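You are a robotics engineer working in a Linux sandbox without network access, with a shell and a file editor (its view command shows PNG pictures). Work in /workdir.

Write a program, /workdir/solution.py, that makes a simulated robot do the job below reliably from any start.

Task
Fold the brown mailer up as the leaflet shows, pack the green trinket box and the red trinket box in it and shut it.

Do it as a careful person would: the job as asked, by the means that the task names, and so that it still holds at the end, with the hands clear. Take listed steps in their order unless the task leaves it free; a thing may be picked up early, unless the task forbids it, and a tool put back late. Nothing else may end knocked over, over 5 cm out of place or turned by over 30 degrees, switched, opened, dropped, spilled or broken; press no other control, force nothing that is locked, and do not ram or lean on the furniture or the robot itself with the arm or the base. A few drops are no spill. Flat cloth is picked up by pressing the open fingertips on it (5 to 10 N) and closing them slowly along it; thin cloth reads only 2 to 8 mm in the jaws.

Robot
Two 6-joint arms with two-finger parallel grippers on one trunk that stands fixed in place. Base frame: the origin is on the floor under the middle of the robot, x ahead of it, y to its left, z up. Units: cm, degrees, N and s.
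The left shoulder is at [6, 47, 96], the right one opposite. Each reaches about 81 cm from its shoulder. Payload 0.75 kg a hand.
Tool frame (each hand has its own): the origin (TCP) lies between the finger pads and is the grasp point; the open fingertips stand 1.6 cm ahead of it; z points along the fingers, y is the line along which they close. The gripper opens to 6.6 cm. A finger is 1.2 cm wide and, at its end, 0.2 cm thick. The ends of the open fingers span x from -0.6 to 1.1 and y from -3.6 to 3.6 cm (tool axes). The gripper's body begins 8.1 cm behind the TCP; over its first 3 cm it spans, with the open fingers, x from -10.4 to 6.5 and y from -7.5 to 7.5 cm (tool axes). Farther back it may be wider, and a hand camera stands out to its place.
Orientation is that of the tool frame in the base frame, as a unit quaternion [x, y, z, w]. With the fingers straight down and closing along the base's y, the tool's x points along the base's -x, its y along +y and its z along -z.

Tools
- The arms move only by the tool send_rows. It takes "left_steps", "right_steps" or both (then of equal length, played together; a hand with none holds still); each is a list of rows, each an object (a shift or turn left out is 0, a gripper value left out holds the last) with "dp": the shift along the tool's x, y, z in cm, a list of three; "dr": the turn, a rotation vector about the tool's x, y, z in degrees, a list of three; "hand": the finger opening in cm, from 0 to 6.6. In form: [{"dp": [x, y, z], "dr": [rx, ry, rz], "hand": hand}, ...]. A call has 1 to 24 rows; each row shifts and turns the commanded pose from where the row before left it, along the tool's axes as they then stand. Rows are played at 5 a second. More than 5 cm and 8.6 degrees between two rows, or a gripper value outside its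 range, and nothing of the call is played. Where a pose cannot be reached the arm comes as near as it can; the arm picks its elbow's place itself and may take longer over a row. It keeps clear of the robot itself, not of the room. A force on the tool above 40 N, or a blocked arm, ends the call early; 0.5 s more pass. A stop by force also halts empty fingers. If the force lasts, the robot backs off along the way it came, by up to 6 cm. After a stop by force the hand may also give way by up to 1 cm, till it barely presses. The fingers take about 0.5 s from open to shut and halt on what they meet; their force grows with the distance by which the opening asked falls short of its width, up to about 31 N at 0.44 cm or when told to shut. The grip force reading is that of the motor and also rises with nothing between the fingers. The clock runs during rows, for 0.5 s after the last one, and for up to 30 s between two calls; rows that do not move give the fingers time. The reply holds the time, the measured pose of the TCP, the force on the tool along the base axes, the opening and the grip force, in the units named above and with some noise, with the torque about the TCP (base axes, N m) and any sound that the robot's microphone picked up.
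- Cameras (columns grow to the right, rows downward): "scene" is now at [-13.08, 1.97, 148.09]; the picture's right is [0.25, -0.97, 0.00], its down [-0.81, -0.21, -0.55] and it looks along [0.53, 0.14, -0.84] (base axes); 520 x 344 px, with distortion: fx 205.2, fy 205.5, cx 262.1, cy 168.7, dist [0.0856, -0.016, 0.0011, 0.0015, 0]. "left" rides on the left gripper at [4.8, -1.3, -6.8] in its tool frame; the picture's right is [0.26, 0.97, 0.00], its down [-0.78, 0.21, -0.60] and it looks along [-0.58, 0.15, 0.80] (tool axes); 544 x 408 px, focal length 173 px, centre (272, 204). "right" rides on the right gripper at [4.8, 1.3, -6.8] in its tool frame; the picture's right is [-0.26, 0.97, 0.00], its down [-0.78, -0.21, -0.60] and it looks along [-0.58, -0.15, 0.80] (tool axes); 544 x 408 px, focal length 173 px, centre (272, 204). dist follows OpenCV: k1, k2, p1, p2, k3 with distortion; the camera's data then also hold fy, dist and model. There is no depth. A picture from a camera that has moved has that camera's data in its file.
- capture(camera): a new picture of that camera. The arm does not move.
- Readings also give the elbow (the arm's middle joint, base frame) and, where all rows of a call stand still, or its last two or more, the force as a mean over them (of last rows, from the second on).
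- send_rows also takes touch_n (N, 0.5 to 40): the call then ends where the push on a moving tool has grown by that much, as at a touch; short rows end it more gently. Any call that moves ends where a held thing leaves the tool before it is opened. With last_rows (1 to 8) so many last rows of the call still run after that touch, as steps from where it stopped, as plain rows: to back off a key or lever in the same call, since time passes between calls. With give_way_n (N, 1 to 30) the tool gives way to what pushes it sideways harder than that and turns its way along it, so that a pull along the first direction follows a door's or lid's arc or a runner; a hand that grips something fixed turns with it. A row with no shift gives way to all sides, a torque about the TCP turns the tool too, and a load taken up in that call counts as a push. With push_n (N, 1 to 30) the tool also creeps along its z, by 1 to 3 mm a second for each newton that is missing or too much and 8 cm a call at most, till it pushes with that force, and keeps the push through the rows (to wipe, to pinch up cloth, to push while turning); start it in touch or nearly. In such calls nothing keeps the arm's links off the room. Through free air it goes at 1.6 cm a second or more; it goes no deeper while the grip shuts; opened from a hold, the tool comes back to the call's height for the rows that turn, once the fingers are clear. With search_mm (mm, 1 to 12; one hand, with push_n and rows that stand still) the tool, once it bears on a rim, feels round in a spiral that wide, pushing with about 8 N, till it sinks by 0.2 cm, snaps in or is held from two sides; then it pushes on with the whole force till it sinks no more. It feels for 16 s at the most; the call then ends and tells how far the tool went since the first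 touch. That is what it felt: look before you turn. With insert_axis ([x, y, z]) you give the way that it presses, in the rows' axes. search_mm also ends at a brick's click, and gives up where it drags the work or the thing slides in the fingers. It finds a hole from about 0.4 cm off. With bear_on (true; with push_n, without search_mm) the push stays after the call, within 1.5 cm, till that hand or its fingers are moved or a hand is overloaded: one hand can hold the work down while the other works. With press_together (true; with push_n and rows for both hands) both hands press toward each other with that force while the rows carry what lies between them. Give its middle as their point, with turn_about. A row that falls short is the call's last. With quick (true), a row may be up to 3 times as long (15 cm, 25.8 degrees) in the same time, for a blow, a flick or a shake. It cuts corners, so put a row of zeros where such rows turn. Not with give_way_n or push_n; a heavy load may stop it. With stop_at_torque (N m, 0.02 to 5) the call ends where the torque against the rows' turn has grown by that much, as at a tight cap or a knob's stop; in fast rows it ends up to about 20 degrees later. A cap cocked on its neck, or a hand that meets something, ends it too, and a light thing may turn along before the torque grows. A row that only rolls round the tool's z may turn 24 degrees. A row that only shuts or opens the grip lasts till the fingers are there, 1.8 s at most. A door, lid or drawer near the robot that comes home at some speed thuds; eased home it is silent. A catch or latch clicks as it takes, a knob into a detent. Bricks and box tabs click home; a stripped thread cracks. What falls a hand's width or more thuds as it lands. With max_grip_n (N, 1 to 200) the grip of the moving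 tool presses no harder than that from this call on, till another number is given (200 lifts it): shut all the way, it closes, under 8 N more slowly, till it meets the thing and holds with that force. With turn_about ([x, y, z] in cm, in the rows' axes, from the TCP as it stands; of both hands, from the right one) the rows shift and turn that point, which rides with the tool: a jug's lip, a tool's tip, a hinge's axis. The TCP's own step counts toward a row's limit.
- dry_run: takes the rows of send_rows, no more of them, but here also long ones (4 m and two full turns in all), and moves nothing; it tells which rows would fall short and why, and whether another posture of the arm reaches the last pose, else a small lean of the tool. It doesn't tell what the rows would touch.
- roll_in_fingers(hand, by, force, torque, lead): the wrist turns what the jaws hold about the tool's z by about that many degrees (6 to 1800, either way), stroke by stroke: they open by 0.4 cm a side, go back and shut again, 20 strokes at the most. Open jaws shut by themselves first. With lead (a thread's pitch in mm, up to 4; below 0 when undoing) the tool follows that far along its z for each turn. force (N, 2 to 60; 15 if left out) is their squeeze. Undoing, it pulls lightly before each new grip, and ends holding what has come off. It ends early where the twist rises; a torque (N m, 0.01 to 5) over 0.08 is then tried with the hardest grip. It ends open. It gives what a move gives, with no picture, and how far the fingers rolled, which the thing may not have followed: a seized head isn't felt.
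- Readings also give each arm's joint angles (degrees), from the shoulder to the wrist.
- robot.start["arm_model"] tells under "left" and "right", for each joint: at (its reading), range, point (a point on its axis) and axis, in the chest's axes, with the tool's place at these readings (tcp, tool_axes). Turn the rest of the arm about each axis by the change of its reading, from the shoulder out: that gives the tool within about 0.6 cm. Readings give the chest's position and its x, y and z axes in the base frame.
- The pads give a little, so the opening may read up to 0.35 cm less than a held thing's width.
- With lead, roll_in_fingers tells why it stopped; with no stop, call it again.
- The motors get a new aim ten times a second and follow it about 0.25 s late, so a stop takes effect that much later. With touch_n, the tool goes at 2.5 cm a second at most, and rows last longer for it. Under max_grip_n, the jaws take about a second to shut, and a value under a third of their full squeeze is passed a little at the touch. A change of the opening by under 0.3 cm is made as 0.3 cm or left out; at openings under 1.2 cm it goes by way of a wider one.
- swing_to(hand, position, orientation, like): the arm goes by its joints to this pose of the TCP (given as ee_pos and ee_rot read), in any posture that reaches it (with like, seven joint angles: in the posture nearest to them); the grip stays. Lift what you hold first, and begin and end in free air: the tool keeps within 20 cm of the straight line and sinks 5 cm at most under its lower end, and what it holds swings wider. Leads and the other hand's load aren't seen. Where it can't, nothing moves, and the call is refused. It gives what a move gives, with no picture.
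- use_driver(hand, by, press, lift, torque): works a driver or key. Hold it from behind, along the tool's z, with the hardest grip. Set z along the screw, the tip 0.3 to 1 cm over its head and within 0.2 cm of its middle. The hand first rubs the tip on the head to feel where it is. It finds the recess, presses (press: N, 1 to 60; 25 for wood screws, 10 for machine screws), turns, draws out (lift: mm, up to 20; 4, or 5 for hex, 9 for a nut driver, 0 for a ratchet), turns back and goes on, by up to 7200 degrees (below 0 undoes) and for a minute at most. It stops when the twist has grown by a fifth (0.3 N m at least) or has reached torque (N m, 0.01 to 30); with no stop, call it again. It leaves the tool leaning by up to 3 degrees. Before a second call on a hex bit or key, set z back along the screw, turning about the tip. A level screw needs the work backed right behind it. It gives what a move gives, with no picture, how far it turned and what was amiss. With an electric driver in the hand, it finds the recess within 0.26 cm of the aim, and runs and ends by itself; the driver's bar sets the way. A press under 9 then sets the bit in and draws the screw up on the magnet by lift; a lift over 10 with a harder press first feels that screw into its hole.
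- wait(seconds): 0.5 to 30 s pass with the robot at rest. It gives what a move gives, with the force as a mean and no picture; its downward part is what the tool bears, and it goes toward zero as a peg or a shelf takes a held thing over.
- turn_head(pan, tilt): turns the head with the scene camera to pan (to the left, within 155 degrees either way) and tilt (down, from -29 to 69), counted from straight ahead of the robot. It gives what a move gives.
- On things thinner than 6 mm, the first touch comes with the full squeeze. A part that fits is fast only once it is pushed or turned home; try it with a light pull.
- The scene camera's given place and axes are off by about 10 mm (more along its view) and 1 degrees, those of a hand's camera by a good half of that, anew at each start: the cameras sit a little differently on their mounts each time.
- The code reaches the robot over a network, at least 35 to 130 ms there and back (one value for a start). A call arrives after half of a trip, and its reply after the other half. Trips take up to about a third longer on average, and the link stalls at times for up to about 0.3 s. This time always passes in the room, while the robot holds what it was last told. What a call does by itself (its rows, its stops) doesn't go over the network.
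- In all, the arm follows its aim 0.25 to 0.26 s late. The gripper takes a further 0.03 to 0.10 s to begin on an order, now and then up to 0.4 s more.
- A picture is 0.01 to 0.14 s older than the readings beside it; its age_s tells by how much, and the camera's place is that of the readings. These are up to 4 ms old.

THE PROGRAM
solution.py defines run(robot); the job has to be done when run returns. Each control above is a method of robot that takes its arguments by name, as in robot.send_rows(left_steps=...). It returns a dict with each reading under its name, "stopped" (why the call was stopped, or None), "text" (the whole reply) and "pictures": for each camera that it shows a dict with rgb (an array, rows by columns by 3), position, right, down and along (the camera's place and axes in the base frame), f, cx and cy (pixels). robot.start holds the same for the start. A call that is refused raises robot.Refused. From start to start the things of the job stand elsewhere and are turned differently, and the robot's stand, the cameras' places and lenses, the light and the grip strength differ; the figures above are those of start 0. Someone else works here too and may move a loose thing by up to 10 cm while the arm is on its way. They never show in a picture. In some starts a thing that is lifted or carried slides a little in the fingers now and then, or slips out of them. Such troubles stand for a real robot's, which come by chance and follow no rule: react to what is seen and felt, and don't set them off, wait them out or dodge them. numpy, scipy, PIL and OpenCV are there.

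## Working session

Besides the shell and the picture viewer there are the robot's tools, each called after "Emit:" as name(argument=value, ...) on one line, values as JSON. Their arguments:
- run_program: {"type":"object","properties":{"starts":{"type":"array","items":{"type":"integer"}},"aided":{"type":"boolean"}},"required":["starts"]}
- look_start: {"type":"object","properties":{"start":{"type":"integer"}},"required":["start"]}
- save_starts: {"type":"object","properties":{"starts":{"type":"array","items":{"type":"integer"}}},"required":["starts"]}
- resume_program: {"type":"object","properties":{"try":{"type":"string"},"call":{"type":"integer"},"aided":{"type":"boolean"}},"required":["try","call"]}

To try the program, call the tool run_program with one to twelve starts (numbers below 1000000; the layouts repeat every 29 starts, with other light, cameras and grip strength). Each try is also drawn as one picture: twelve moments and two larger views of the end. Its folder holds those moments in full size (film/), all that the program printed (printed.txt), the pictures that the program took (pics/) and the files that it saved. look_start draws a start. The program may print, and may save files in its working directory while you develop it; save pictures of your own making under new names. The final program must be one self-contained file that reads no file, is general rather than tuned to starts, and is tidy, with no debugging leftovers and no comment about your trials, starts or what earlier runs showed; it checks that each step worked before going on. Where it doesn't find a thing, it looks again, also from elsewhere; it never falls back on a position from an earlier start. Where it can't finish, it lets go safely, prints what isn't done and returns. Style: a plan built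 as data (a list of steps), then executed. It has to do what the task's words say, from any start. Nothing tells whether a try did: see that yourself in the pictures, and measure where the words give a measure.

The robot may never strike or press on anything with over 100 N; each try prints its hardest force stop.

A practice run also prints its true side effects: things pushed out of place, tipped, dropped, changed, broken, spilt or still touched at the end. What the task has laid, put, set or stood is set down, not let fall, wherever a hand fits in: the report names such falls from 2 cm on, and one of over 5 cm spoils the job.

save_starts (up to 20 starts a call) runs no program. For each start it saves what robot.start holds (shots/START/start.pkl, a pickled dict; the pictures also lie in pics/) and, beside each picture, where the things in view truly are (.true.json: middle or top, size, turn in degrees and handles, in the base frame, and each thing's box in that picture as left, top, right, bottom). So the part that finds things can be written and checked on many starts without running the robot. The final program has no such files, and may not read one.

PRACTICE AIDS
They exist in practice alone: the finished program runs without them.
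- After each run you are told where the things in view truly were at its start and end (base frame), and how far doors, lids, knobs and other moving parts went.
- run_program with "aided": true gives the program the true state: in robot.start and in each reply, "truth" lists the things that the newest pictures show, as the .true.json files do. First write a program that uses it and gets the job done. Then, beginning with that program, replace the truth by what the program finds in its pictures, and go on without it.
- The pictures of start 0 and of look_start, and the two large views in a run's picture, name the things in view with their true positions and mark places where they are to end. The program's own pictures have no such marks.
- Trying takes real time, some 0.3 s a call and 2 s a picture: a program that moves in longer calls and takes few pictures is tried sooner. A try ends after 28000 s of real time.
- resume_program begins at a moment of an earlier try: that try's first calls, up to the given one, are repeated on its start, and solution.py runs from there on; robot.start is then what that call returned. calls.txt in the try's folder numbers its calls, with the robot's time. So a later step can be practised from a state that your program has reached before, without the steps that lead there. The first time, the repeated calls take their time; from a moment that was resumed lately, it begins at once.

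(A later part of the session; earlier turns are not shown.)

Emit:
run_program(starts=[2,3,12,20,26,0,6,11,16,18,22,25], aided=true)

```text
start 2: the program ran to its end; ended at 1995 s after 1086 calls; force stops 0; side effects: parcel board was pushed out of place; picture: runs/062_start2/film.png
truly, at the start (base frame, cm): brown mailer middle [30.1, 9.9, 74.1], turned -62.0 degrees; green trinket box middle [62.0, -6.5, 75.7], turned 151.0 degrees; brown mailer inside top [30.5, 10.1, 74.3], turned -62.0 degrees; red trinket box middle [55.5, -2.9, 75.7], turned 151.0 degrees; brown mailer right inner wall middle [38.0, -5.1, 74.1], turned to 0.0 degrees (shut 90.0, open 0.0); brown mailer right wall top middle [36.7, -2.5, 74.1], turned to 0.0 degrees (shut 90.0, open 0.0); brown mailer right front ear middle [27.8, -3.2, 74.1], turned to -0.0 degrees (shut 90.0, open 0.0); brown mailer right outer wall middle [35.3, 0.1, 74.1], turned to -0.0 degrees (shut 90.0, open 0.0); brown mailer left back ear middle [32.5, 22.9, 74.1], turned to 0.0 degrees (shut 90.0, open 0.0); brown mailer back wall middle [37.5, 13.7, 74.1], turned to -0.0 degrees (shut 90.0, open 0.0); brown mailer left lid wing middle [40.6, 25.7, 74.1], turned to 0.0 degrees (shut 90.0, open 0.0); brown mailer lid middle [44.7, 17.5, 74.1], turned to -0.0 degrees (shut 90.0, open 0.0); brown mailer left outer wall middle [25.0, 19.6, 74.1], turned to -0.0 degrees (shut 90.0, open 0.0); brown mailer left wall top middle [23.6, 22.3, 74.1], turned to 0.0 degrees (shut 90.0, open 0.0); brown mailer right back ear middle [42.2, 4.4, 74.1], turned to 0.0 degrees (shut 90.0, open 0.0); brown mailer tuck flap middle [51.6, 21.1, 74.1], turned to -0.0 degrees (shut 90.0, open 0.0)
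truly, at the end (base frame, cm): brown mailer middle [32.4, 2.1, 74.1], turned -96.0 degrees; green trinket box middle [33.1, 5.1, 75.4], turned -95.0 degrees; brown mailer inside top [32.8, 2.1, 74.3], turned -96.0 degrees; red trinket box middle [32.4, -1.4, 75.4], turned -94.0 degrees; brown mailer tuck flap middle [32.2, 2.1, 90.1], turned to 64.0 degrees (shut 90.0, open 0.0); brown mailer left lid wing middle [35.2, 9.1, 84.1], turned to 89.8 degrees (shut 90.0, open 0.0); brown mailer right lid wing middle [33.6, -5.3, 84.1], turned to 90.3 degrees (shut 90.0, open 0.0); brown mailer lid middle [36.2, 1.7, 84.7], turned to 18.3 degrees (shut 90.0, open 0.0); brown mailer left wall top middle [33.3, 10.1, 79.5], turned to 89.2 degrees (shut 90.0, open 0.0); brown mailer right wall top middle [31.5, -5.9, 79.5], turned to 89.1 degrees (shut 90.0, open 0.0); brown mailer left outer wall middle [33.3, 10.4, 76.8], turned to 89.5 degrees (shut 90.0, open 0.0); brown mailer left inner wall middle [33.3, 9.7, 76.9], turned to 90.0 degrees (shut 90.0, open 0.0); brown mailer left front ear middle [30.2, 10.4, 76.7], turned to 89.5 degrees (shut 90.0, open 0.0); brown mailer right inner wall middle [31.6, -5.5, 76.9], turned to 90.1 degrees (shut 90.0, open 0.0); brown mailer right outer wall middle [31.5, -6.2, 76.8], turned to 89.5 degrees (shut 90.0, open 0.0); brown mailer right front ear middle [28.4, -5.5, 76.7], turned to 89.5 degrees (shut 90.0, open 0.0)
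truly, parts that move: brown mailer right inner wall turns from 90 (shut) to 0 (open) degrees: 0 at the start, 0 to 107.4 on the way, 90.1 at the end; brown mailer right wall top turns from 90 (shut) to 0 (open) degrees: 0 at the start, 0 to 99.2 on the way, 89.1 at the end; brown mailer right front ear turns from 90 (shut) to 0 (open) degrees: -0 at the start, -71.4 to 172 on the way, 89.5 at the end; brown mailer right outer wall turns from 90 (shut) to 0 (open) degrees: -0 at the start, -0 to 90.5 on the way, 89.5 at the end; brown mailer left back ear turns from 90 (shut) to 0 (open) degrees: 0 at the start, 0 to 171.1 on the way, 89.5 at the end; brown mailer back wall turns from 90 (shut) to 0 (open) degrees: -0 at the start, -0 to 92.5 on the way, 90.5 at the end; brown mailer left lid wing turns from 90 (shut) to 0 (open) degrees: 0 at the start, 0 to 172 on the way, 89.8 at the end; brown mailer lid turns from 90 (shut) to 0 (open) degrees: -0 at the start, -0.4 to 50.2 on the way, 18.3 at the end

start 3: the program ran to its end; ended at 2102 s after 1176 calls; force stops 0; side effects: parcel board was pushed out of place; picture: runs/062_start3/film.png
truly, at the start (base frame, cm): brown mailer middle [33.3, 11.6, 74.1], turned -45.0 degrees; green trinket box middle [57.9, -15.1, 75.7], turned 42.0 degrees; brown mailer inside top [33.6, 11.9, 74.3], turned -45.0 degrees; red trinket box middle [63.4, -10.2, 75.7], turned 42.0 degrees; brown mailer left outer wall middle [25.5, 19.4, 74.1], turned to -0.0 degrees (shut 90.0, open 0.0); brown mailer left back ear middle [31.7, 24.8, 74.1], turned to 0.0 degrees (shut 90.0, open 0.0); brown mailer back wall middle [39.2, 17.5, 74.1], turned to -0.0 degrees (shut 90.0, open 0.0); brown mailer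 left wall top middle [23.4, 21.5, 74.1], turned to 0.0 degrees (shut 90.0, open 0.0); brown mailer left inner wall middle [21.3, 23.6, 74.1], turned to 0.0 degrees (shut 90.0, open 0.0); brown mailer left front ear middle [20.1, 13.2, 74.1], turned to -0.0 degrees (shut 90.0, open 0.0); brown mailer front wall middle [27.4, 5.8, 74.1], turned to 0.0 degrees (shut 90.0, open 0.0); brown mailer left lid wing middle [38.6, 29.8, 74.1], turned to 0.0 degrees (shut 90.0, open 0.0); brown mailer lid middle [44.9, 23.2, 74.1], turned to -0.0 degrees (shut 90.0, open 0.0); brown mailer right outer wall middle [41.1, 3.8, 74.1], turned to -0.0 degrees (shut 90.0, open 0.0); brown mailer right back ear middle [46.5, 10.0, 74.1], turned to 0.0 degrees (shut 90.0, open 0.0); brown mailer right front ear middle [34.9, -1.6, 74.1], turned to -0.0 degrees (shut 90.0, open 0.0)
truly, at the end (base frame, cm): brown mailer middle [31.5, 8.7, 74.1], turned -82.0 degrees; green trinket box middle [32.6, 5.7, 75.4], turned 97.0 degrees; brown mailer inside top [31.8, 8.7, 74.3], turned -82.0 degrees; red trinket box middle [32.5, 13.3, 75.4], turned 110.0 degrees; brown mailer tuck flap middle [31.2, 8.7, 90.0], turned to 66.2 degrees (shut 90.0, open 0.0); brown mailer left lid wing middle [32.4, 16.1, 84.1], turned to 90.8 degrees (shut 90.0, open 0.0); brown mailer right lid wing middle [34.5, 1.8, 84.1], turned to 88.8 degrees (shut 90.0, open 0.0); brown mailer lid middle [35.3, 9.2, 84.7], turned to 18.6 degrees (shut 90.0, open 0.0); brown mailer left wall top middle [30.3, 16.6, 79.5], turned to 88.3 degrees (shut 90.0, open 0.0); brown mailer right wall top middle [32.6, 0.7, 79.5], turned to 88.4 degrees (shut 90.0, open 0.0); brown mailer left inner wall middle [30.3, 16.2,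 76.9], turned to 90.9 degrees (shut 90.0, open 0.0); brown mailer left outer wall middle [30.2, 17.0, 76.8], turned to 89.5 degrees (shut 90.0, open 0.0); brown mailer left front ear middle [27.2, 16.2, 76.7], turned to 89.5 degrees (shut 90.0, open 0.0); brown mailer right outer wall middle [32.7, 0.4, 76.8], turned to 89.5 degrees (shut 90.0, open 0.0); brown mailer right inner wall middle [32.6, 1.1, 76.9], turned to 90.8 degrees (shut 90.0, open 0.0); brown mailer right front ear middle [29.5, 0.3, 76.7], turned to 89.5 degrees (shut 90.0, open 0.0)
truly, parts that move: brown mailer left outer wall turns from 90 (shut) to 0 (open) degrees: -0 at the start, -0.2 to 90.5 on the way, 89.5 at the end; brown mailer left back ear turns from 90 (shut) to 0 (open) degrees: 0 at the start, 0 to 172 on the way, 89.5 at the end; brown mailer back wall turns from 90 (shut) to 0 (open) degrees: -0 at the start, -0 to 92.5 on the way, 90.2 at the end; brown mailer left wall top turns from 90 (shut) to 0 (open) degrees: 0 at the start, 0 to 99.3 on the way, 88.3 at the end; brown mailer left inner wall turns from 90 (shut) to 0 (open) degrees: 0 at the start, -0.2 to 105.3 on the way, 90.9 at the end; brown mailer left front ear turns from 90 (shut) to 0 (open) degrees: -0 at the start, -76 to 169.3 on the way, 89.5 at the end; brown mailer front wall turns from 90 (shut) to 0 (open) degrees: 0 at the start, 0 to 160.5 on the way, 90.1 at the end; brown mailer left lid wing turns from 90 (shut) to 0 (open) degrees: 0 at the start, 0 to 172 on the way, 90.8 at the end

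start 12: the program ran to its end; ended at 1570 s after 962 calls; force stops 0; side effects: none; picture: runs/062_start12/film.png
truly, at the start (base frame, cm): brown mailer middle [37.0, 13.0, 74.1], turned -26.0 degrees; green trinket box middle [55.3, -4.4, 75.7], turned -101.0 degrees; brown mailer inside top [37.2, 13.4, 74.3], turned -26.0 degrees; red trinket box middle [53.9, -11.7, 75.7], turned -101.0 degrees; brown mailer right front ear middle [42.9, 1.1, 74.1], turned to -0.0 degrees (shut 90.0, open 0.0); brown mailer front wall middle [33.5, 5.6, 74.1], turned to 0.0 degrees (shut 90.0, open 0.0); goods board middle [54.6, -8.1, 74.3], turned -101.0 degrees; brown mailer right outer wall middle [47.0, 8.3, 74.1], turned to -0.0 degrees (shut 90.0, open 0.0); brown mailer left front ear middle [24.1, 10.2, 74.1], turned to -0.0 degrees (shut 90.0, open 0.0); brown mailer right wall top middle [49.6, 7.0, 74.1], turned to 0.0 degrees (shut 90.0, open 0.0); brown mailer right inner wall middle [52.3, 5.7, 74.1], turned to 0.0 degrees (shut 90.0, open 0.0); brown mailer left back ear middle [31.2, 24.9, 74.1], turned to 0.0 degrees (shut 90.0, open 0.0); brown mailer back wall middle [40.7, 20.5, 74.1], turned to -0.0 degrees (shut 90.0, open 0.0); brown mailer left lid wing middle [36.0, 31.9, 74.1], turned to 0.0 degrees (shut 90.0, open 0.0); brown mailer left outer wall middle [27.1, 17.8, 74.1], turned to -0.0 degrees (shut 90.0, open 0.0); brown mailer lid middle [44.2, 27.8, 74.1], turned to -0.0 degrees (shut 90.0, open 0.0)
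truly, at the end (base frame, cm): brown mailer left wall top middle [35.4, 11.8, 79.4], turned to 91.0 degrees (shut 90.0, open 0.0); brown mailer right wall top middle [39.1, -3.8, 79.4], turned to 92.8 degrees (shut 90.0, open 0.0); brown mailer left lid wing middle [35.6, 11.0, 77.3], turned to 90.0 degrees (shut 90.0, open 0.0); brown mailer right lid wing middle [38.9, -3.0, 77.3], turned to 89.0 degrees (shut 90.0, open 0.0); brown mailer left outer wall middle [35.3, 12.2, 76.8], turned to 89.5 degrees (shut 90.0, open 0.0); brown mailer lid middle [37.3, 4.0, 79.2], turned to 91.1 degrees (shut 90.0, open 0.0); brown mailer left inner wall middle [35.5, 11.5, 76.8], turned to 88.2 degrees (shut 90.0, open 0.0); brown mailer right outer wall middle [39.2, -4.1, 76.8], turned to 89.5 degrees (shut 90.0, open 0.0); brown mailer right inner wall middle [39.0, -3.4, 76.8], turned to 86.5 degrees (shut 90.0, open 0.0); brown mailer front wall middle [31.7, 2.7, 76.8], turned to 89.1 degrees (shut 90.0, open 0.0); brown mailer tuck flap middle [32.0, 2.8, 76.7], turned to 88.5 degrees (shut 90.0, open 0.0); brown mailer back wall middle [42.7, 5.3, 76.8], turned to 91.3 degrees (shut 90.0, open 0.0); goods board middle [54.3, -8.1, 74.3], turned -102.0 degrees
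truly, parts that move: brown mailer right front ear turns from 90 (shut) to 0 (open) degrees: -0 at the start, -74.9 to 158.5 on the way, 89.5 at the end; brown mailer front wall turns from 90 (shut) to 0 (open) degrees: 0 at the start, 0 to 160.2 on the way, 89.1 at the end; brown mailer right outer wall turns from 90 (shut) to 0 (open) degrees: -0 at the start, -0 to 90.5 on the way, 89.5 at the end; brown mailer left front ear turns from 90 (shut) to 0 (open) degrees: -0 at the start, -74.9 to 170.3 on the way, 89.5 at the end; brown mailer right wall top turns from 90 (shut) to 0 (open) degrees: 0 at the start, 0 to 99.4 on the way, 92.8 at the end; brown mailer right inner wall turns from 90 (shut) to 0 (open) degrees: 0 at the start, 0 to 108.3 on the way, 86.5 at the end; brown mailer left back ear turns from 90 (shut) to 0 (open) degrees: 0 at the start, 0 to 172 on the way, 89.5 at the end; brown mailer back wall turns from 90 (shut) to 0 (open) degrees: -0 at the start, -0 to 92.5 on the way, 91.3 at the end

start 20: the program ran to its end; ended at 2104 s after 1363 calls; force stops 0; side effects: parcel board was pushed out of place; picture: runs/062_start20/film.png
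truly, at the start (base frame, cm): brown mailer middle [30.4, 6.8, 74.1], turned -53.0 degrees; green trinket box middle [58.5, -6.6, 75.7], turned -83.0 degrees; brown mailer inside top [30.7, 7.0, 74.3], turned -53.0 degrees; red trinket box middle [59.4, -13.9, 75.7], turned -83.0 degrees; brown mailer lid middle [43.5, 16.7, 74.1], turned to -0.0 degrees (shut 90.0, open 0.0); brown mailer left lid wing middle [38.0, 24.1, 74.1], turned to 0.0 degrees (shut 90.0, open 0.0); brown mailer back wall middle [37.0, 11.8, 74.1], turned to -0.0 degrees (shut 90.0, open 0.0); brown mailer left back ear middle [30.5, 20.0, 74.1], turned to 0.0 degrees (shut 90.0, open 0.0); brown mailer tuck flap middle [49.6, 21.4, 74.1], turned to -0.0 degrees (shut 90.0, open 0.0); brown mailer right lid wing middle [49.1, 9.5, 74.1], turned to 0.0 degrees (shut 90.0, open 0.0); brown mailer left outer wall middle [23.7, 15.5, 74.1], turned to -0.0 degrees (shut 90.0, open 0.0); brown mailer right back ear middle [43.2, 3.4, 74.1], turned to 0.0 degrees (shut 90.0, open 0.0); brown mailer left wall top middle [21.9, 17.9, 74.1], turned to 0.0 degrees (shut 90.0, open 0.0); brown mailer left inner wall middle [20.1, 20.2, 74.1], turned to 0.0 degrees (shut 90.0, open 0.0); brown mailer right outer wall middle [37.0, -2.0, 74.1], turned to -0.0 degrees (shut 90.0, open 0.0); brown mailer front wall middle [23.8, 1.8, 74.1], turned to 0.0 degrees (shut 90.0, open 0.0)
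truly, at the end (base frame, cm): brown mailer middle [69.4, 10.3, 74.1], turned -87.0 degrees; green trinket box middle [67.3, 14.2, 75.4], turned -84.0 degrees; brown mailer inside top [69.8, 10.3, 74.3], turned -87.0 degrees; red trinket box middle [68.6, 5.4, 75.4], turned -84.0 degrees; brown mailer tuck flap middle [64.0, 10.0, 85.0], turned to 57.7 degrees (shut 90.0, open 0.0); brown mailer left lid wing middle [68.9, 17.5, 81.2], turned to 89.7 degrees (shut 90.0, open 0.0); brown mailer lid middle [70.5, 10.3, 82.6], turned to 53.5 degrees (shut 90.0, open 0.0); brown mailer left wall top middle [69.0, 18.3, 79.5], turned to 89.7 degrees (shut 90.0, open 0.0); brown mailer left outer wall middle [69.0, 18.6, 76.8], turned to 89.5 degrees (shut 90.0, open 0.0); brown mailer left inner wall middle [69.0, 17.9, 76.9], turned to 89.5 degrees (shut 90.0, open 0.0); brown mailer front wall middle [63.8, 10.0, 76.8], turned to 90.6 degrees (shut 90.0, open 0.0); brown mailer right lid wing middle [69.7, 3.0, 81.2], turned to 89.3 degrees (shut 90.0, open 0.0); brown mailer back wall middle [75.0, 10.6, 76.8], turned to 91.0 degrees (shut 90.0, open 0.0); brown mailer right wall top middle [69.9, 2.2, 79.5], turned to 90.1 degrees (shut 90.0, open 0.0); brown mailer right outer wall middle [69.9, 1.9, 76.8], turned to 89.5 degrees (shut 90.0, open 0.0); mailer leaflet middle [54.2, 43.5, 87.3], turned -40.0 degrees
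truly, parts that move: brown mailer lid turns from 90 (shut) to 0 (open) degrees: -0 at the start, -0.6 to 87.3 on the way, 53.5 at the end; brown mailer left lid wing turns from 90 (shut) to 0 (open) degrees: 0 at the start, 0 to 172 on the way, 89.7 at the end; brown mailer back wall turns from 90 (shut) to 0 (open) degrees: -0 at the start, -0.1 to 92.5 on the way, 91 at the end; brown mailer left back ear turns from 90 (shut) to 0 (open) degrees: 0 at the start, 0 to 172 on the way, 89.5 at the end; brown mailer tuck flap turns from 90 (shut) to 0 (open) degrees: -0 at the start, -0.5 to 107.3 on the way, 57.7 at the end; brown mailer right lid wing turns from 90 (shut) to 0 (open) degrees: 0 at the start, 0 to 172 on the way, 89.3 at the end; brown mailer left outer wall turns from 90 (shut) to 0 (open) degrees: -0 at the start, -0 to 90.5 on the way, 89.5 at the end; brown mailer right back ear turns from 90 (shut) to 0 (open) degrees: 0 at the start, 0 to 172 on the way, 89.5 at the end

start 26: the program ran to its end; ended at 1512 s after 966 calls; force stops 1, the hardest at 40 N; side effects: none; picture: runs/062_start26/film.png
truly, at the start (base frame, cm): brown mailer middle [30.3, 19.9, 74.1], turned -54.0 degrees; green trinket box middle [60.3, -10.6, 75.7], turned 110.0 degrees; brown mailer inside top [30.6, 20.1, 74.3], turned -54.0 degrees; red trinket box middle [57.8, -3.6, 75.7], turned 110.0 degrees; brown mailer right front ear middle [29.8, 6.6, 74.1], turned to -0.0 degrees (shut 90.0, open 0.0); brown mailer right inner wall middle [40.2, 6.2, 74.1], turned to 0.0 degrees (shut 90.0, open 0.0); brown mailer right wall top middle [38.5, 8.6, 74.1], turned to 0.0 degrees (shut 90.0, open 0.0); mailer leaflet middle [58.7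, 47.3, 87.3], turned -54.0 degrees; brown mailer right outer wall middle [36.7, 11.0, 74.1], turned to -0.0 degrees (shut 90.0, open 0.0); brown mailer left lid wing middle [38.4, 37.0, 74.1], turned to 0.0 degrees (shut 90.0, open 0.0); brown mailer lid middle [43.6, 29.5, 74.1], turned to -0.0 degrees (shut 90.0, open 0.0); brown mailer tuck flap middle [49.9, 34.1, 74.1], turned to -0.0 degrees (shut 90.0, open 0.0); brown mailer back wall middle [37.0, 24.8, 74.1], turned to -0.0 degrees (shut 90.0, open 0.0); brown mailer left back ear middle [30.8, 33.2, 74.1], turned to 0.0 degrees (shut 90.0, open 0.0); brown mailer right lid wing middle [49.0, 22.2, 74.1], turned to 0.0 degrees (shut 90.0, open 0.0); goods board middle [59.1, -7.1, 74.3], turned 110.0 degrees
truly, at the end (base frame, cm): brown mailer right wall top middle [40.6, -4.0, 79.4], turned to 91.1 degrees (shut 90.0, open 0.0); brown mailer left wall top middle [36.8, 11.6, 79.4], turned to 91.4 degrees (shut 90.0, open 0.0); brown mailer right lid wing middle [40.4, -3.2, 77.3], turned to 89.6 degrees (shut 90.0, open 0.0); brown mailer lid middle [38.8, 3.8, 79.2], turned to 91.0 degrees (shut 90.0, open 0.0); brown mailer right outer wall middle [40.7, -4.3, 76.8], turned to 89.5 degrees (shut 90.0, open 0.0); brown mailer right inner wall middle [40.6, -3.6, 76.8], turned to 88.1 degrees (shut 90.0, open 0.0); brown mailer left lid wing middle [37.0, 10.8, 77.3], turned to 90.1 degrees (shut 90.0, open 0.0); brown mailer left outer wall middle [36.8, 11.9, 76.8], turned to 89.5 degrees (shut 90.0, open 0.0); brown mailer left inner wall middle [36.9, 11.2, 76.8], turned to 87.8 degrees (shut 90.0, open 0.0); brown mailer front wall middle [33.2, 2.4, 76.8], turned to 89.0 degrees (shut 90.0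, open 0.0); brown mailer tuck flap middle [33.5, 2.5, 76.7], turned to 88.5 degrees (shut 90.0, open 0.0); brown mailer back wall middle [44.2, 5.1, 76.8], turned to 91.4 degrees (shut 90.0, open 0.0); goods board middle [59.2, -7.0, 74.3], turned 108.0 degrees; mailer leaflet middle [58.7, 47.3, 87.3], turned -54.0 degrees
truly, parts that move: brown mailer right front ear turns from 90 (shut) to 0 (open) degrees: -0 at the start, -73.3 to 168.6 on the way, 89.5 at the end; brown mailer right inner wall turns from 90 (shut) to 0 (open) degrees: 0 at the start, 0 to 110.9 on the way, 88.1 at the end; brown mailer right wall top turns from 90 (shut) to 0 (open) degrees: 0 at the start, 0 to 99.1 on the way, 91.1 at the end; brown mailer right outer wall turns from 90 (shut) to 0 (open) degrees: -0 at the start, -0 to 90.5 on the way, 89.5 at the end; brown mailer left lid wing turns from 90 (shut) to 0 (open) degrees: 0 at the start, 0 to 172 on the way, 90.1 at the end; brown mailer lid turns from 90 (shut) to 0 (open) degrees: -0 at the start, -0.4 to 91 on the way, 91 at the end; brown mailer tuck flap turns from 90 (shut) to 0 (open) degrees: -0 at the start, -0 to 128.3 on the way, 88.5 at the end; brown mailer back wall turns from 90 (shut) to 0 (open) degrees: -0 at the start, -0.1 to 92.5 on the way, 91.4 at the end

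start 0: the program ran to its end; ended at 1551 s after 947 calls; force stops 1, the hardest at 40 N; side effects: none; picture: runs/062_start0/film.png
truly, at the start (base frame, cm): brown mailer middle [32.0, 15.4, 74.1], turned -67.0 degrees; green trinket box middle [59.3, -14.6, 75.7], turned 26.0 degrees; brown mailer inside top [32.4, 15.5, 74.3], turned -67.0 degrees; red trinket box middle [66.0, -11.3, 75.7], turned 26.0 degrees; brown mailer back wall middle [39.7, 18.6, 74.1], turned to -0.0 degrees (shut 90.0, open 0.0); brown mailer left back ear middle [35.4, 28.2, 74.1], turned to 0.0 degrees (shut 90.0, open 0.0); brown mailer left outer wall middle [27.7, 25.5, 74.1], turned to -0.0 degrees (shut 90.0, open 0.0); brown mailer lid middle [47.2, 21.8, 74.1], turned to -0.0 degrees (shut 90.0, open 0.0); brown mailer left wall top middle [26.5, 28.2, 74.1], turned to 0.0 degrees (shut 90.0, open 0.0); brown mailer left lid wing middle [43.7, 30.3, 74.1], turned to 0.0 degrees (shut 90.0, open 0.0); brown mailer right back ear middle [43.7, 8.9, 74.1], turned to 0.0 degrees (shut 90.0, open 0.0); brown mailer front wall middle [24.4, 12.1, 74.1], turned to 0.0 degrees (shut 90.0, open 0.0); brown mailer left inner wall middle [25.4, 30.9, 74.1], turned to 0.0 degrees (shut 90.0, open 0.0); brown mailer right outer wall middle [36.4, 5.3, 74.1], turned to -0.0 degrees (shut 90.0, open 0.0); brown mailer right lid wing middle [50.9, 13.5, 74.1], turned to 0.0 degrees (shut 90.0, open 0.0); brown mailer right wall top middle [37.5, 2.5, 74.1], turned to 0.0 degrees (shut 90.0, open 0.0)
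truly, at the end (base frame, cm): brown mailer right wall top middle [38.8, -5.2, 79.5], turned to 89.7 degrees (shut 90.0, open 0.0); brown mailer left wall top middle [34.1, 10.1, 79.4], turned to 91.0 degrees (shut 90.0, open 0.0); brown mailer right lid wing middle [38.6, -4.4, 77.3], turned to 90.9 degrees (shut 90.0, open 0.0); brown mailer left lid wing middle [34.3, 9.3, 77.3], turned to 90.6 degrees (shut 90.0, open 0.0); brown mailer lid middle [36.5, 2.5, 79.2], turned to 91.2 degrees (shut 90.0, open 0.0); brown mailer right inner wall middle [38.7, -4.8, 76.9], turned to 89.5 degrees (shut 90.0, open 0.0); brown mailer right outer wall middle [38.9, -5.5, 76.8], turned to 89.5 degrees (shut 90.0, open 0.0); brown mailer left outer wall middle [34.0, 10.4, 76.8], turned to 89.5 degrees (shut 90.0, open 0.0); brown mailer left inner wall middle [34.2, 9.7, 76.8], turned to 88.3 degrees (shut 90.0, open 0.0); brown mailer front wall middle [31.0, 0.8, 76.8], turned to 89.2 degrees (shut 90.0, open 0.0); brown mailer tuck flap middle [31.3, 0.9, 76.7], turned to 88.3 degrees (shut 90.0, open 0.0); brown mailer back wall middle [41.8, 4.1, 76.8], turned to 91.2 degrees (shut 90.0, open 0.0); goods board middle [62.8, -12.9, 74.3], turned 26.0 degrees; mailer leaflet middle [64.5, 39.0, 87.3], turned -40.0 degrees
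truly, parts that move: brown mailer back wall turns from 90 (shut) to 0 (open) degrees: -0 at the start, -0 to 92.5 on the way, 91.2 at the end; brown mailer left back ear turns from 90 (shut) to 0 (open) degrees: 0 at the start, 0 to 172 on the way, 89.5 at the end; brown mailer left outer wall turns from 90 (shut) to 0 (open) degrees: -0 at the start, -0 to 90.5 on the way, 89.5 at the end; brown mailer lid turns from 90 (shut) to 0 (open) degrees: -0 at the start, -0.4 to 91.2 on the way, 91.2 at the end; brown mailer left wall top turns from 90 (shut) to 0 (open) degrees: 0 at the start, 0 to 99.2 on the way, 91 at the end; brown mailer left lid wing turns from 90 (shut) to 0 (open) degrees: 0 at the start, 0 to 172 on the way, 90.6 at the end; brown mailer right back ear turns from 90 (shut) to 0 (open) degrees: 0 at the start, 0 to 172 on the way, 89.5 at the end; brown mailer front wall turns from 90 (shut) to 0 (open) degrees: 0 at the start, 0 to 152.1 on the way, 89.2 at the end

start 6: the program ran to its end; ended at 1638 s after 1059 calls; force stops 0; side effects: none; picture: runs/062_start6/film.png
truly, at the start (base frame, cm): brown mailer middle [33.3, 14.7, 74.1], turned -78.0 degrees; green trinket box middle [63.8, -10.4, 75.7], turned -176.0 degrees; brown mailer inside top [33.7, 14.8, 74.3], turned -78.0 degrees; red trinket box middle [56.5, -10.9, 75.7], turned -176.0 degrees; brown mailer front wall middle [25.2, 13.0, 74.1], turned to 0.0 degrees (shut 90.0, open 0.0); brown mailer back wall middle [41.5, 16.3, 74.1], turned to -0.0 degrees (shut 90.0, open 0.0); brown mailer left outer wall middle [31.1, 25.4, 74.1], turned to -0.0 degrees (shut 90.0, open 0.0); brown mailer left front ear middle [23.2, 23.3, 74.1], turned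 to -0.0 degrees (shut 90.0, open 0.0); brown mailer right outer wall middle [35.5, 3.9, 74.1], turned to -0.0 degrees (shut 90.0, open 0.0); brown mailer left wall top middle [30.5, 28.4, 74.1], turned to 0.0 degrees (shut 90.0, open 0.0); brown mailer right front ear middle [27.4, 2.8, 74.1], turned to -0.0 degrees (shut 90.0, open 0.0); brown mailer left back ear middle [39.2, 26.6, 74.1], turned to 0.0 degrees (shut 90.0, open 0.0); brown mailer right back ear middle [43.4, 6.1, 74.1], turned to 0.0 degrees (shut 90.0, open 0.0); brown mailer right wall top middle [36.1, 1.0, 74.1], turned to 0.0 degrees (shut 90.0, open 0.0); brown mailer left inner wall middle [29.9, 31.2, 74.1], turned to 0.0 degrees (shut 90.0, open 0.0); brown mailer lid middle [49.4, 18.0, 74.1], turned to -0.0 degrees (shut 90.0, open 0.0)
truly, at the end (base frame, cm): brown mailer left wall top middle [36.5, 11.0, 79.5], turned to 89.6 degrees (shut 90.0, open 0.0); brown mailer right wall top middle [38.3, -4.9, 79.4], turned to 90.9 degrees (shut 90.0, open 0.0); brown mailer left lid wing middle [36.6, 10.2, 77.3], turned to 90.2 degrees (shut 90.0, open 0.0); brown mailer left outer wall middle [36.5, 11.4, 76.8], turned to 89.5 degrees (shut 90.0, open 0.0); brown mailer left inner wall middle [36.6, 10.7, 76.9], turned to 89.7 degrees (shut 90.0, open 0.0); brown mailer right lid wing middle [38.2, -4.1, 77.3], turned to 89.5 degrees (shut 90.0, open 0.0); brown mailer lid middle [37.4, 3.1, 79.2], turned to 91.1 degrees (shut 90.0, open 0.0); brown mailer right outer wall middle [38.3, -5.2, 76.8], turned to 89.5 degrees (shut 90.0, open 0.0); brown mailer right inner wall middle [38.2, -4.5, 76.8], turned to 88.3 degrees (shut 90.0, open 0.0); brown mailer front wall middle [31.7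, 2.4, 76.8], turned to 89.1 degrees (shut 90.0, open 0.0); brown mailer tuck flap middle [32.0, 2.5, 76.7], turned to 88.4 degrees (shut 90.0, open 0.0); brown mailer back wall middle [43.0, 3.7, 76.8], turned to 91.3 degrees (shut 90.0, open 0.0); goods board middle [59.8, -11.3, 74.3], turned -172.0 degrees; mailer leaflet middle [65.0, 40.3, 87.3], turned -36.0 degrees
truly, parts that move: brown mailer front wall turns from 90 (shut) to 0 (open) degrees: 0 at the start, 0 to 156.4 on the way, 89.1 at the end; brown mailer back wall turns from 90 (shut) to 0 (open) degrees: -0 at the start, -0 to 92.5 on the way, 91.3 at the end; brown mailer left outer wall turns from 90 (shut) to 0 (open) degrees: -0 at the start, -0.1 to 90.5 on the way, 89.5 at the end; brown mailer left front ear turns from 90 (shut) to 0 (open) degrees: -0 at the start, -60.5 to 162.7 on the way, 89.5 at the end; brown mailer right outer wall turns from 90 (shut) to 0 (open) degrees: -0 at the start, -0 to 90.5 on the way, 89.5 at the end; brown mailer left wall top turns from 90 (shut) to 0 (open) degrees: 0 at the start, 0 to 99.1 on the way, 89.6 at the end; brown mailer right front ear turns from 90 (shut) to 0 (open) degrees: -0 at the start, -60.5 to 172 on the way, 89.5 at the end; brown mailer left back ear turns from 90 (shut) to 0 (open) degrees: 0 at the start, 0 to 172 on the way, 89.5 at the end

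start 11: the program ran to its end; ended at 1418 s after 911 calls; force stops 0; side effects: none; picture: runs/062_start11/film.png
truly, at the start (base frame, cm): brown mailer middle [37.5, 11.5, 74.1], turned -34.0 degrees; green trinket box middle [59.0, -14.1, 75.7], turned 93.0 degrees; brown mailer inside top [37.7, 11.9, 74.3], turned -34.0 degrees; red trinket box middle [58.6, -6.7, 75.7], turned 93.0 degrees; brown mailer left back ear middle [33.4, 24.2, 74.1], turned to 0.0 degrees (shut 90.0, open 0.0); brown mailer back wall middle [42.1, 18.4, 74.1], turned to -0.0 degrees (shut 90.0, open 0.0); brown mailer left outer wall middle [28.4, 17.7, 74.1], turned to -0.0 degrees (shut 90.0, open 0.0); brown mailer left lid wing middle [39.2, 30.4, 74.1], turned to 0.0 degrees (shut 90.0, open 0.0); brown mailer left wall top middle [25.9, 19.4, 74.1], turned to 0.0 degrees (shut 90.0, open 0.0); brown mailer lid middle [46.7, 25.2, 74.1], turned to -0.0 degrees (shut 90.0, open 0.0); brown mailer left inner wall middle [23.4, 21.0, 74.1], turned to 0.0 degrees (shut 90.0, open 0.0); brown mailer front wall middle [32.9, 4.7, 74.1], turned to 0.0 degrees (shut 90.0, open 0.0); brown mailer left front ear middle [24.2, 10.6, 74.1], turned to -0.0 degrees (shut 90.0, open 0.0); brown mailer right front ear middle [41.6, -1.1, 74.1], turned to -0.0 degrees (shut 90.0, open 0.0); brown mailer right back ear middle [50.7, 12.5, 74.1], turned to 0.0 degrees (shut 90.0, open 0.0); brown mailer tuck flap middle [51.0, 31.6, 74.1], turned to -0.0 degrees (shut 90.0, open 0.0)
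truly, at the end (base frame, cm): brown mailer left wall top middle [34.2, 11.4, 79.5], turned to 89.6 degrees (shut 90.0, open 0.0); brown mailer right wall top middle [38.3, -4.1, 79.4], turned to 92.9 degrees (shut 90.0, open 0.0); brown mailer left lid wing middle [34.4, 10.6, 77.3], turned to 90.3 degrees (shut 90.0, open 0.0); brown mailer lid middle [36.3, 3.7, 79.2], turned to 91.0 degrees (shut 90.0, open 0.0); brown mailer left inner wall middle [34.3, 11.1, 76.9], turned to 89.6 degrees (shut 90.0, open 0.0); brown mailer left outer wall middle [34.1, 11.8, 76.8], turned to 89.5 degrees (shut 90.0, open 0.0); brown mailer right lid wing middle [38.1, -3.3, 77.3], turned to 88.8 degrees (shut 90.0, open 0.0); brown mailer right outer wall middle [38.4, -4.4, 76.8], turned to 89.5 degrees (shut 90.0, open 0.0); brown mailer right inner wall middle [38.2, -3.7, 76.8], turned to 86.4 degrees (shut 90.0, open 0.0); brown mailer front wall middle [30.8, 2.2, 76.8], turned to 89.1 degrees (shut 90.0, open 0.0); brown mailer tuck flap middle [31.1, 2.3, 76.7], turned to 88.5 degrees (shut 90.0, open 0.0); brown mailer back wall middle [41.7, 5.1, 76.8], turned to 91.4 degrees (shut 90.0, open 0.0); goods board middle [58.5, -10.5, 74.3], turned 92.0 degrees
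truly, parts that move: brown mailer left back ear turns from 90 (shut) to 0 (open) degrees: 0 at the start, 0 to 172 on the way, 89.5 at the end; brown mailer back wall turns from 90 (shut) to 0 (open) degrees: -0 at the start, -0 to 92.4 on the way, 91.4 at the end; brown mailer left outer wall turns from 90 (shut) to 0 (open) degrees: -0 at the start, -3.1 to 90.5 on the way, 89.5 at the end; brown mailer left lid wing turns from 90 (shut) to 0 (open) degrees: 0 at the start, 0 to 172 on the way, 90.3 at the end; brown mailer left wall top turns from 90 (shut) to 0 (open) degrees: 0 at the start, 0 to 99.4 on the way, 89.6 at the end; brown mailer lid turns from 90 (shut) to 0 (open) degrees: -0 at the start, -0.5 to 91.1 on the way, 91 at the end; brown mailer left inner wall turns from 90 (shut) to 0 (open) degrees: 0 at the start, -0.2 to 107.1 on the way, 89.6 at the end; brown mailer front wall turns from 90 (shut) to 0 (open) degrees: 0 at the start, 0 to 154.5 on the way, 89.1 at the end

start 16: the program ran to its end; ended at 1526 s after 988 calls; force stops 0; side effects: none; picture: runs/062_start16/film.png
truly, at the start (base frame, cm): brown mailer middle [29.1, 9.4, 74.1], turned -21.0 degrees; green trinket box middle [54.3, -9.1, 75.7], turned 89.0 degrees; brown mailer inside top [29.3, 9.7, 74.3], turned -21.0 degrees; red trinket box middle [54.4, -1.7, 75.7], turned 89.0 degrees; brown mailer right front ear middle [36.0, -2.0, 74.1], turned to -0.0 degrees (shut 90.0, open 0.0); brown mailer back wall middle [32.1, 17.2, 74.1], turned to -0.0 degrees (shut 90.0, open 0.0); goods board middle [54.4, -5.4, 74.3], turned 89.0 degrees; brown mailer lid middle [34.9, 24.8, 74.1], turned to -0.0 degrees (shut 90.0, open 0.0); brown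 mailer left back ear middle [22.2, 20.7, 74.1], turned to 0.0 degrees (shut 90.0, open 0.0); brown mailer right inner wall middle [44.9, 3.4, 74.1], turned to 0.0 degrees (shut 90.0, open 0.0); brown mailer right wall top middle [42.2, 4.4, 74.1], turned to 0.0 degrees (shut 90.0, open 0.0); brown mailer right back ear middle [41.8, 13.3, 74.1], turned to 0.0 degrees (shut 90.0, open 0.0); brown mailer front wall middle [26.2, 1.6, 74.1], turned to 0.0 degrees (shut 90.0, open 0.0); brown mailer right outer wall middle [39.4, 5.5, 74.1], turned to -0.0 degrees (shut 90.0, open 0.0); brown mailer left lid wing middle [26.5, 28.1, 74.1], turned to 0.0 degrees (shut 90.0, open 0.0); brown mailer left outer wall middle [18.8, 13.3, 74.1], turned to -0.0 degrees (shut 90.0, open 0.0)
truly, at the end (base frame, cm): brown mailer left wall top middle [33.1, 9.6, 79.5], turned to 90.1 degrees (shut 90.0, open 0.0); brown mailer right wall top middle [37.8, -5.8, 79.4], turned to 91.3 degrees (shut 90.0, open 0.0); brown mailer left lid wing middle [33.4, 8.8, 77.3], turned to 90.3 degrees (shut 90.0, open 0.0); brown mailer left outer wall middle [33.1, 9.9, 76.8], turned to 89.5 degrees (shut 90.0, open 0.0); brown mailer left inner wall middle [33.3, 9.2, 76.8], turned to 89.1 degrees (shut 90.0, open 0.0); brown mailer lid middle [35.5, 1.9, 79.2], turned to 91.2 degrees (shut 90.0, open 0.0); brown mailer right lid wing middle [37.5, -4.9, 77.3], turned to 91.2 degrees (shut 90.0, open 0.0); brown mailer right outer wall middle [37.8, -6.1, 76.8], turned to 89.5 degrees (shut 90.0, open 0.0); brown mailer right inner wall middle [37.6, -5.4, 76.8], turned to 87.9 degrees (shut 90.0, open 0.0); brown mailer front wall middle [30.0, 0.3, 76.8], turned to 89.2 degrees (shut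 90.0, open 0.0); brown mailer tuck flap middle [30.3, 0.4, 76.7], turned to 88.3 degrees (shut 90.0, open 0.0); brown mailer back wall middle [40.8, 3.5, 76.8], turned to 91.2 degrees (shut 90.0, open 0.0); goods board middle [54.7, -5.2, 74.3], turned 87.0 degrees; mailer leaflet middle [61.1, 41.2, 87.3], turned -38.0 degrees
truly, parts that move: brown mailer right front ear turns from 90 (shut) to 0 (open) degrees: -0 at the start, -57.5 to 163.1 on the way, 89.5 at the end; brown mailer back wall turns from 90 (shut) to 0 (open) degrees: -0 at the start, -0.1 to 92.5 on the way, 91.2 at the end; brown mailer lid turns from 90 (shut) to 0 (open) degrees: -0 at the start, -0.4 to 91.2 on the way, 91.2 at the end; brown mailer left back ear turns from 90 (shut) to 0 (open) degrees: 0 at the start, 0 to 170.4 on the way, 89.5 at the end; brown mailer right inner wall turns from 90 (shut) to 0 (open) degrees: 0 at the start, 0 to 108.3 on the way, 87.9 at the end; brown mailer right wall top turns from 90 (shut) to 0 (open) degrees: 0 at the start, 0 to 98.7 on the way, 91.3 at the end; brown mailer right back ear turns from 90 (shut) to 0 (open) degrees: 0 at the start, 0 to 172 on the way, 89.5 at the end; brown mailer front wall turns from 90 (shut) to 0 (open) degrees: 0 at the start, 0 to 155.3 on the way, 89.2 at the end

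start 18: the program ran to its end; ended at 1554 s after 946 calls; force stops 0; side effects: none; picture: runs/062_start18/film.png
truly, at the start (base frame, cm): brown mailer middle [42.0, 10.6, 74.1], turned -63.0 degrees; green trinket box middle [60.3, -16.0, 75.7], turned 34.0 degrees; brown mailer inside top [42.4, 10.8, 74.3], turned -63.0 degrees; red trinket box middle [66.4, -11.8, 75.7], turned 34.0 degrees; brown mailer left front ear middle [29.9, 16.1, 74.1], turned to -0.0 degrees (shut 90.0, open 0.0); brown mailer front wall middle [34.7, 6.8, 74.1], turned to 0.0 degrees (shut 90.0, open 0.0); brown mailer left outer wall middle [37.0, 20.3, 74.1], turned to -0.0 degrees (shut 90.0, open 0.0); brown mailer left wall top middle [35.6, 23.0, 74.1], turned to 0.0 degrees (shut 90.0, open 0.0); brown mailer right front ear middle [39.5, -2.5, 74.1], turned to -0.0 degrees (shut 90.0, open 0.0); brown mailer left inner wall middle [34.2, 25.6, 74.1], turned to 0.0 degrees (shut 90.0, open 0.0); brown mailer right inner wall middle [49.8, -4.5, 74.1], turned to 0.0 degrees (shut 90.0, open 0.0); brown mailer left back ear middle [44.5, 23.6, 74.1], turned to 0.0 degrees (shut 90.0, open 0.0); brown mailer back wall middle [49.4, 14.4, 74.1], turned to -0.0 degrees (shut 90.0, open 0.0); brown mailer right wall top middle [48.4, -1.9, 74.1], turned to 0.0 degrees (shut 90.0, open 0.0); brown mailer right outer wall middle [47.0, 0.8, 74.1], turned to -0.0 degrees (shut 90.0, open 0.0); brown mailer right back ear middle [54.1, 5.0, 74.1], turned to 0.0 degrees (shut 90.0, open 0.0)
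truly, at the end (base frame, cm): brown mailer right wall top middle [38.2, -4.3, 79.5], turned to 89.8 degrees (shut 90.0, open 0.0); brown mailer left wall top middle [37.1, 11.7, 79.5], turned to 88.9 degrees (shut 90.0, open 0.0); brown mailer right lid wing middle [38.1, -3.5, 77.3], turned to 90.8 degrees (shut 90.0, open 0.0); brown mailer lid middle [37.7, 3.7, 79.2], turned to 91.2 degrees (shut 90.0, open 0.0); brown mailer right inner wall middle [38.2, -3.9, 76.9], turned to 89.4 degrees (shut 90.0, open 0.0); brown mailer right outer wall middle [38.2, -4.6, 76.8], turned to 89.5 degrees (shut 90.0, open 0.0); brown mailer left lid wing middle [37.2, 10.9, 77.3], turned to 89.8 degrees (shut 90.0, open 0.0); brown mailer left outer wall middle [37.1, 12.0, 76.8], turned to 89.5 degrees (shut 90.0, open 0.0); brown mailer left inner wall middle [37.2, 11.3, 76.9], turned to 90.3 degrees (shut 90.0, open 0.0); brown mailer front wall middle [32.0, 3.3, 76.8], turned to 89.3 degrees (shut 90.0, open 0.0); brown mailer tuck flap middle [32.3, 3.4, 76.7], turned to 88.3 degrees (shut 90.0, open 0.0); brown mailer back wall middle [43.2, 4.1, 76.8], turned to 91.2 degrees (shut 90.0, open 0.0); goods board middle [63.5, -14.0, 74.3], turned 34.0 degrees; mailer leaflet middle [64.4, 41.0, 87.3], turned -37.0 degrees
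truly, parts that move: brown mailer left front ear turns from 90 (shut) to 0 (open) degrees: -0 at the start, -75.9 to 162.7 on the way, 89.5 at the end; brown mailer front wall turns from 90 (shut) to 0 (open) degrees: 0 at the start, 0 to 160.5 on the way, 89.3 at the end; brown mailer left outer wall turns from 90 (shut) to 0 (open) degrees: -0 at the start, -0 to 90.5 on the way, 89.5 at the end; brown mailer left wall top turns from 90 (shut) to 0 (open) degrees: 0 at the start, -0.3 to 99.3 on the way, 88.9 at the end; brown mailer right front ear turns from 90 (shut) to 0 (open) degrees: -0 at the start, -75.9 to 171.3 on the way, 89.5 at the end; brown mailer left inner wall turns from 90 (shut) to 0 (open) degrees: 0 at the start, -0.2 to 108.4 on the way, 90.3 at the end; brown mailer right inner wall turns from 90 (shut) to 0 (open) degrees: 0 at the start, 0 to 111.6 on the way, 89.4 at the end; brown mailer left back ear turns from 90 (shut) to 0 (open) degrees: 0 at the start, 0 to 172 on the way, 89.5 at the end

start 22: the program ran to its end; ended at 1617 s after 1031 calls; force stops 0; side effects: none; picture: runs/062_start22/film.png
truly, at the start (base frame, cm): brown mailer middle [31.4, 14.1, 74.1], turned -18.0 degrees; green trinket box middle [61.7, -8.7, 75.7], turned -62.0 degrees; brown mailer inside top [31.6, 14.5, 74.3], turned -18.0 degrees; red trinket box middle [65.2, -15.2, 75.7], turned -62.0 degrees; brown mailer back wall middle [34.0, 22.0, 74.1], turned to -0.0 degrees (shut 90.0, open 0.0); brown mailer left outer wall middle [21.0, 17.4, 74.1], turned to -0.0 degrees (shut 90.0, open 0.0); brown mailer left back ear middle [23.9, 25.1, 74.1], turned to 0.0 degrees (shut 90.0, open 0.0); brown mailer front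 wall middle [29.0, 6.2, 74.1], turned to 0.0 degrees (shut 90.0, open 0.0); brown mailer left wall top middle [18.1, 18.3, 74.1], turned to 0.0 degrees (shut 90.0, open 0.0); brown mailer lid middle [36.4, 29.8, 74.1], turned to -0.0 degrees (shut 90.0, open 0.0); brown mailer right back ear middle [43.9, 18.7, 74.1], turned to 0.0 degrees (shut 90.0, open 0.0); brown mailer right outer wall middle [41.9, 10.8, 74.1], turned to -0.0 degrees (shut 90.0, open 0.0); brown mailer left front ear middle [19.0, 9.5, 74.1], turned to -0.0 degrees (shut 90.0, open 0.0); brown mailer left lid wing middle [27.7, 32.7, 74.1], turned to 0.0 degrees (shut 90.0, open 0.0); brown mailer left inner wall middle [15.3, 19.2, 74.1], turned to 0.0 degrees (shut 90.0, open 0.0); brown mailer right wall top middle [44.8, 9.9, 74.1], turned to 0.0 degrees (shut 90.0, open 0.0)
truly, at the end (base frame, cm): brown mailer left wall top middle [35.3, 12.3, 79.4], turned to 90.5 degrees (shut 90.0, open 0.0); brown mailer right wall top middle [40.4, -3.0, 79.5], turned to 90.4 degrees (shut 90.0, open 0.0); brown mailer left lid wing middle [35.6, 11.5, 77.3], turned to 89.7 degrees (shut 90.0, open 0.0); brown mailer lid middle [37.9, 4.7, 79.2], turned to 91.1 degrees (shut 90.0, open 0.0); brown mailer left inner wall middle [35.5, 11.9, 76.8], turned to 88.7 degrees (shut 90.0, open 0.0); brown mailer left outer wall middle [35.2, 12.6, 76.8], turned to 89.5 degrees (shut 90.0, open 0.0); brown mailer right lid wing middle [40.1, -2.1, 77.3], turned to 92.0 degrees (shut 90.0, open 0.0); brown mailer right outer wall middle [40.5, -3.3, 76.8], turned to 89.5 degrees (shut 90.0, open 0.0); brown mailer right inner wall middle [40.2, -2.6, 76.8], turned to 88.8 degrees (shut 90.0, open 0.0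); brown mailer front wall middle [32.4, 2.9, 76.8], turned to 89.1 degrees (shut 90.0, open 0.0); brown mailer tuck flap middle [32.7, 3.0, 76.7], turned to 88.4 degrees (shut 90.0, open 0.0); brown mailer back wall middle [43.2, 6.4, 76.8], turned to 91.3 degrees (shut 90.0, open 0.0); goods board middle [63.2, -12.3, 74.3], turned -65.0 degrees
truly, parts that move: brown mailer back wall turns from 90 (shut) to 0 (open) degrees: -0 at the start, -0.1 to 92.5 on the way, 91.3 at the end; brown mailer left outer wall turns from 90 (shut) to 0 (open) degrees: -0 at the start, -0 to 90.5 on the way, 89.5 at the end; brown mailer left back ear turns from 90 (shut) to 0 (open) degrees: 0 at the start, 0 to 171.7 on the way, 89.5 at the end; brown mailer front wall turns from 90 (shut) to 0 (open) degrees: 0 at the start, 0 to 156.7 on the way, 89.1 at the end; brown mailer left wall top turns from 90 (shut) to 0 (open) degrees: 0 at the start, 0 to 90.8 on the way, 90.5 at the end; brown mailer lid turns from 90 (shut) to 0 (open) degrees: -0 at the start, -0.4 to 91.1 on the way, 91.1 at the end; brown mailer right back ear turns from 90 (shut) to 0 (open) degrees: 0 at the start, 0 to 172 on the way, 89.5 at the end; brown mailer right outer wall turns from 90 (shut) to 0 (open) degrees: -0 at the start, -0 to 90.5 on the way, 89.5 at the end

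start 25: the program ran to its end; ended at 1696 s after 1064 calls; force stops 0; side effects: none; picture: runs/062_start25/film.png
truly, at the start (base frame, cm): brown mailer middle [30.7, 7.5, 74.1], turned -23.0 degrees; green trinket box middle [58.2, -0.2, 75.7], turned -119.0 degrees; brown mailer inside top [30.8, 7.9, 74.3], turned -23.0 degrees; red trinket box middle [54.7, -6.7, 75.7], turned -119.0 degrees; brown mailer right front ear middle [37.1, -4.1, 74.1], turned to -0.0 degrees (shut 90.0, open 0.0); brown mailer front wall middle [27.4, -0.1, 74.1], turned to 0.0 degrees (shut 90.0, open 0.0); brown mailer lid middle [37.1, 22.7, 74.1], turned to -0.0 degrees (shut 90.0, open 0.0); brown mailer back wall middle [33.9, 15.2, 74.1], turned to -0.0 degrees (shut 90.0, open 0.0); brown mailer left lid wing middle [28.8, 26.4, 74.1], turned to 0.0 degrees (shut 90.0, open 0.0); brown mailer right outer wall middle [40.8, 3.2, 74.1], turned to -0.0 degrees (shut 90.0, open 0.0); brown mailer tuck flap middle [40.2, 29.8, 74.1], turned to -0.0 degrees (shut 90.0, open 0.0); brown mailer right lid wing middle [45.6, 19.2, 74.1], turned to 0.0 degrees (shut 90.0, open 0.0); brown mailer right wall top middle [43.5, 2.1, 74.1], turned to 0.0 degrees (shut 90.0, open 0.0); brown mailer left back ear middle [24.3, 19.2, 74.1], turned to 0.0 degrees (shut 90.0, open 0.0); brown mailer right inner wall middle [46.2, 0.9, 74.1], turned to 0.0 degrees (shut 90.0, open 0.0); brown mailer right back ear middle [43.5, 11.0, 74.1], turned to 0.0 degrees (shut 90.0, open 0.0)
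truly, at the end (base frame, cm): brown mailer right wall top middle [40.4, -5.7, 79.5], turned to 89.5 degrees (shut 90.0, open 0.0); brown mailer left wall top middle [34.6, 9.3, 79.5], turned to 89.0 degrees (shut 90.0, open 0.0); brown mailer right lid wing middle [40.1, -4.9, 77.3], turned to 90.4 degrees (shut 90.0, open 0.0); brown mailer lid middle [37.5, 1.8, 79.2], turned to 91.2 degrees (shut 90.0, open 0.0); brown mailer right inner wall middle [40.3, -5.3, 76.9], turned to 89.7 degrees (shut 90.0, open 0.0); brown mailer right outer wall middle [40.5, -6.0, 76.8], turned to 89.5 degrees (shut 90.0, open 0.0); brown mailer left lid wing middle [34.9, 8.4, 77.3], turned to 91.5 degrees (shut 90.0, open 0.0); brown mailer left outer wall middle [34.5, 9.6, 76.8], turned to 89.5 degrees (shut 90.0, open 0.0); brown mailer left inner wall middle [34.7, 8.9, 76.9], turned to 90.2 degrees (shut 90.0, open 0.0); brown mailer front wall middle [32.2, -0.3, 76.8], turned to 89.2 degrees (shut 90.0, open 0.0); brown mailer tuck flap middle [32.5, -0.2, 76.7], turned to 88.4 degrees (shut 90.0, open 0.0); brown mailer back wall middle [42.7, 3.8, 76.8], turned to 91.2 degrees (shut 90.0, open 0.0); goods board middle [56.4, -3.8, 74.3], turned -118.0 degrees
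truly, parts that move: brown mailer right front ear turns from 90 (shut) to 0 (open) degrees: -0 at the start, -73.7 to 159.9 on the way, 89.5 at the end; brown mailer front wall turns from 90 (shut) to 0 (open) degrees: 0 at the start, 0 to 159.8 on the way, 89.2 at the end; brown mailer lid turns from 90 (shut) to 0 (open) degrees: -0 at the start, -0.4 to 91.2 on the way, 91.2 at the end; brown mailer back wall turns from 90 (shut) to 0 (open) degrees: -0 at the start, -0.1 to 92.5 on the way, 91.2 at the end; brown mailer left lid wing turns from 90 (shut) to 0 (open) degrees: 0 at the start, 0 to 172 on the way, 91.5 at the end; brown mailer right outer wall turns from 90 (shut) to 0 (open) degrees: -0 at the start, -0 to 90.6 on the way, 89.5 at the end; brown mailer tuck flap turns from 90 (shut) to 0 (open) degrees: -0 at the start, -0 to 123.4 on the way, 88.4 at the end; brown mailer right lid wing turns from 90 (shut) to 0 (open) degrees: 0 at the start, 0 to 172 on the way, 90.4 at the end
```

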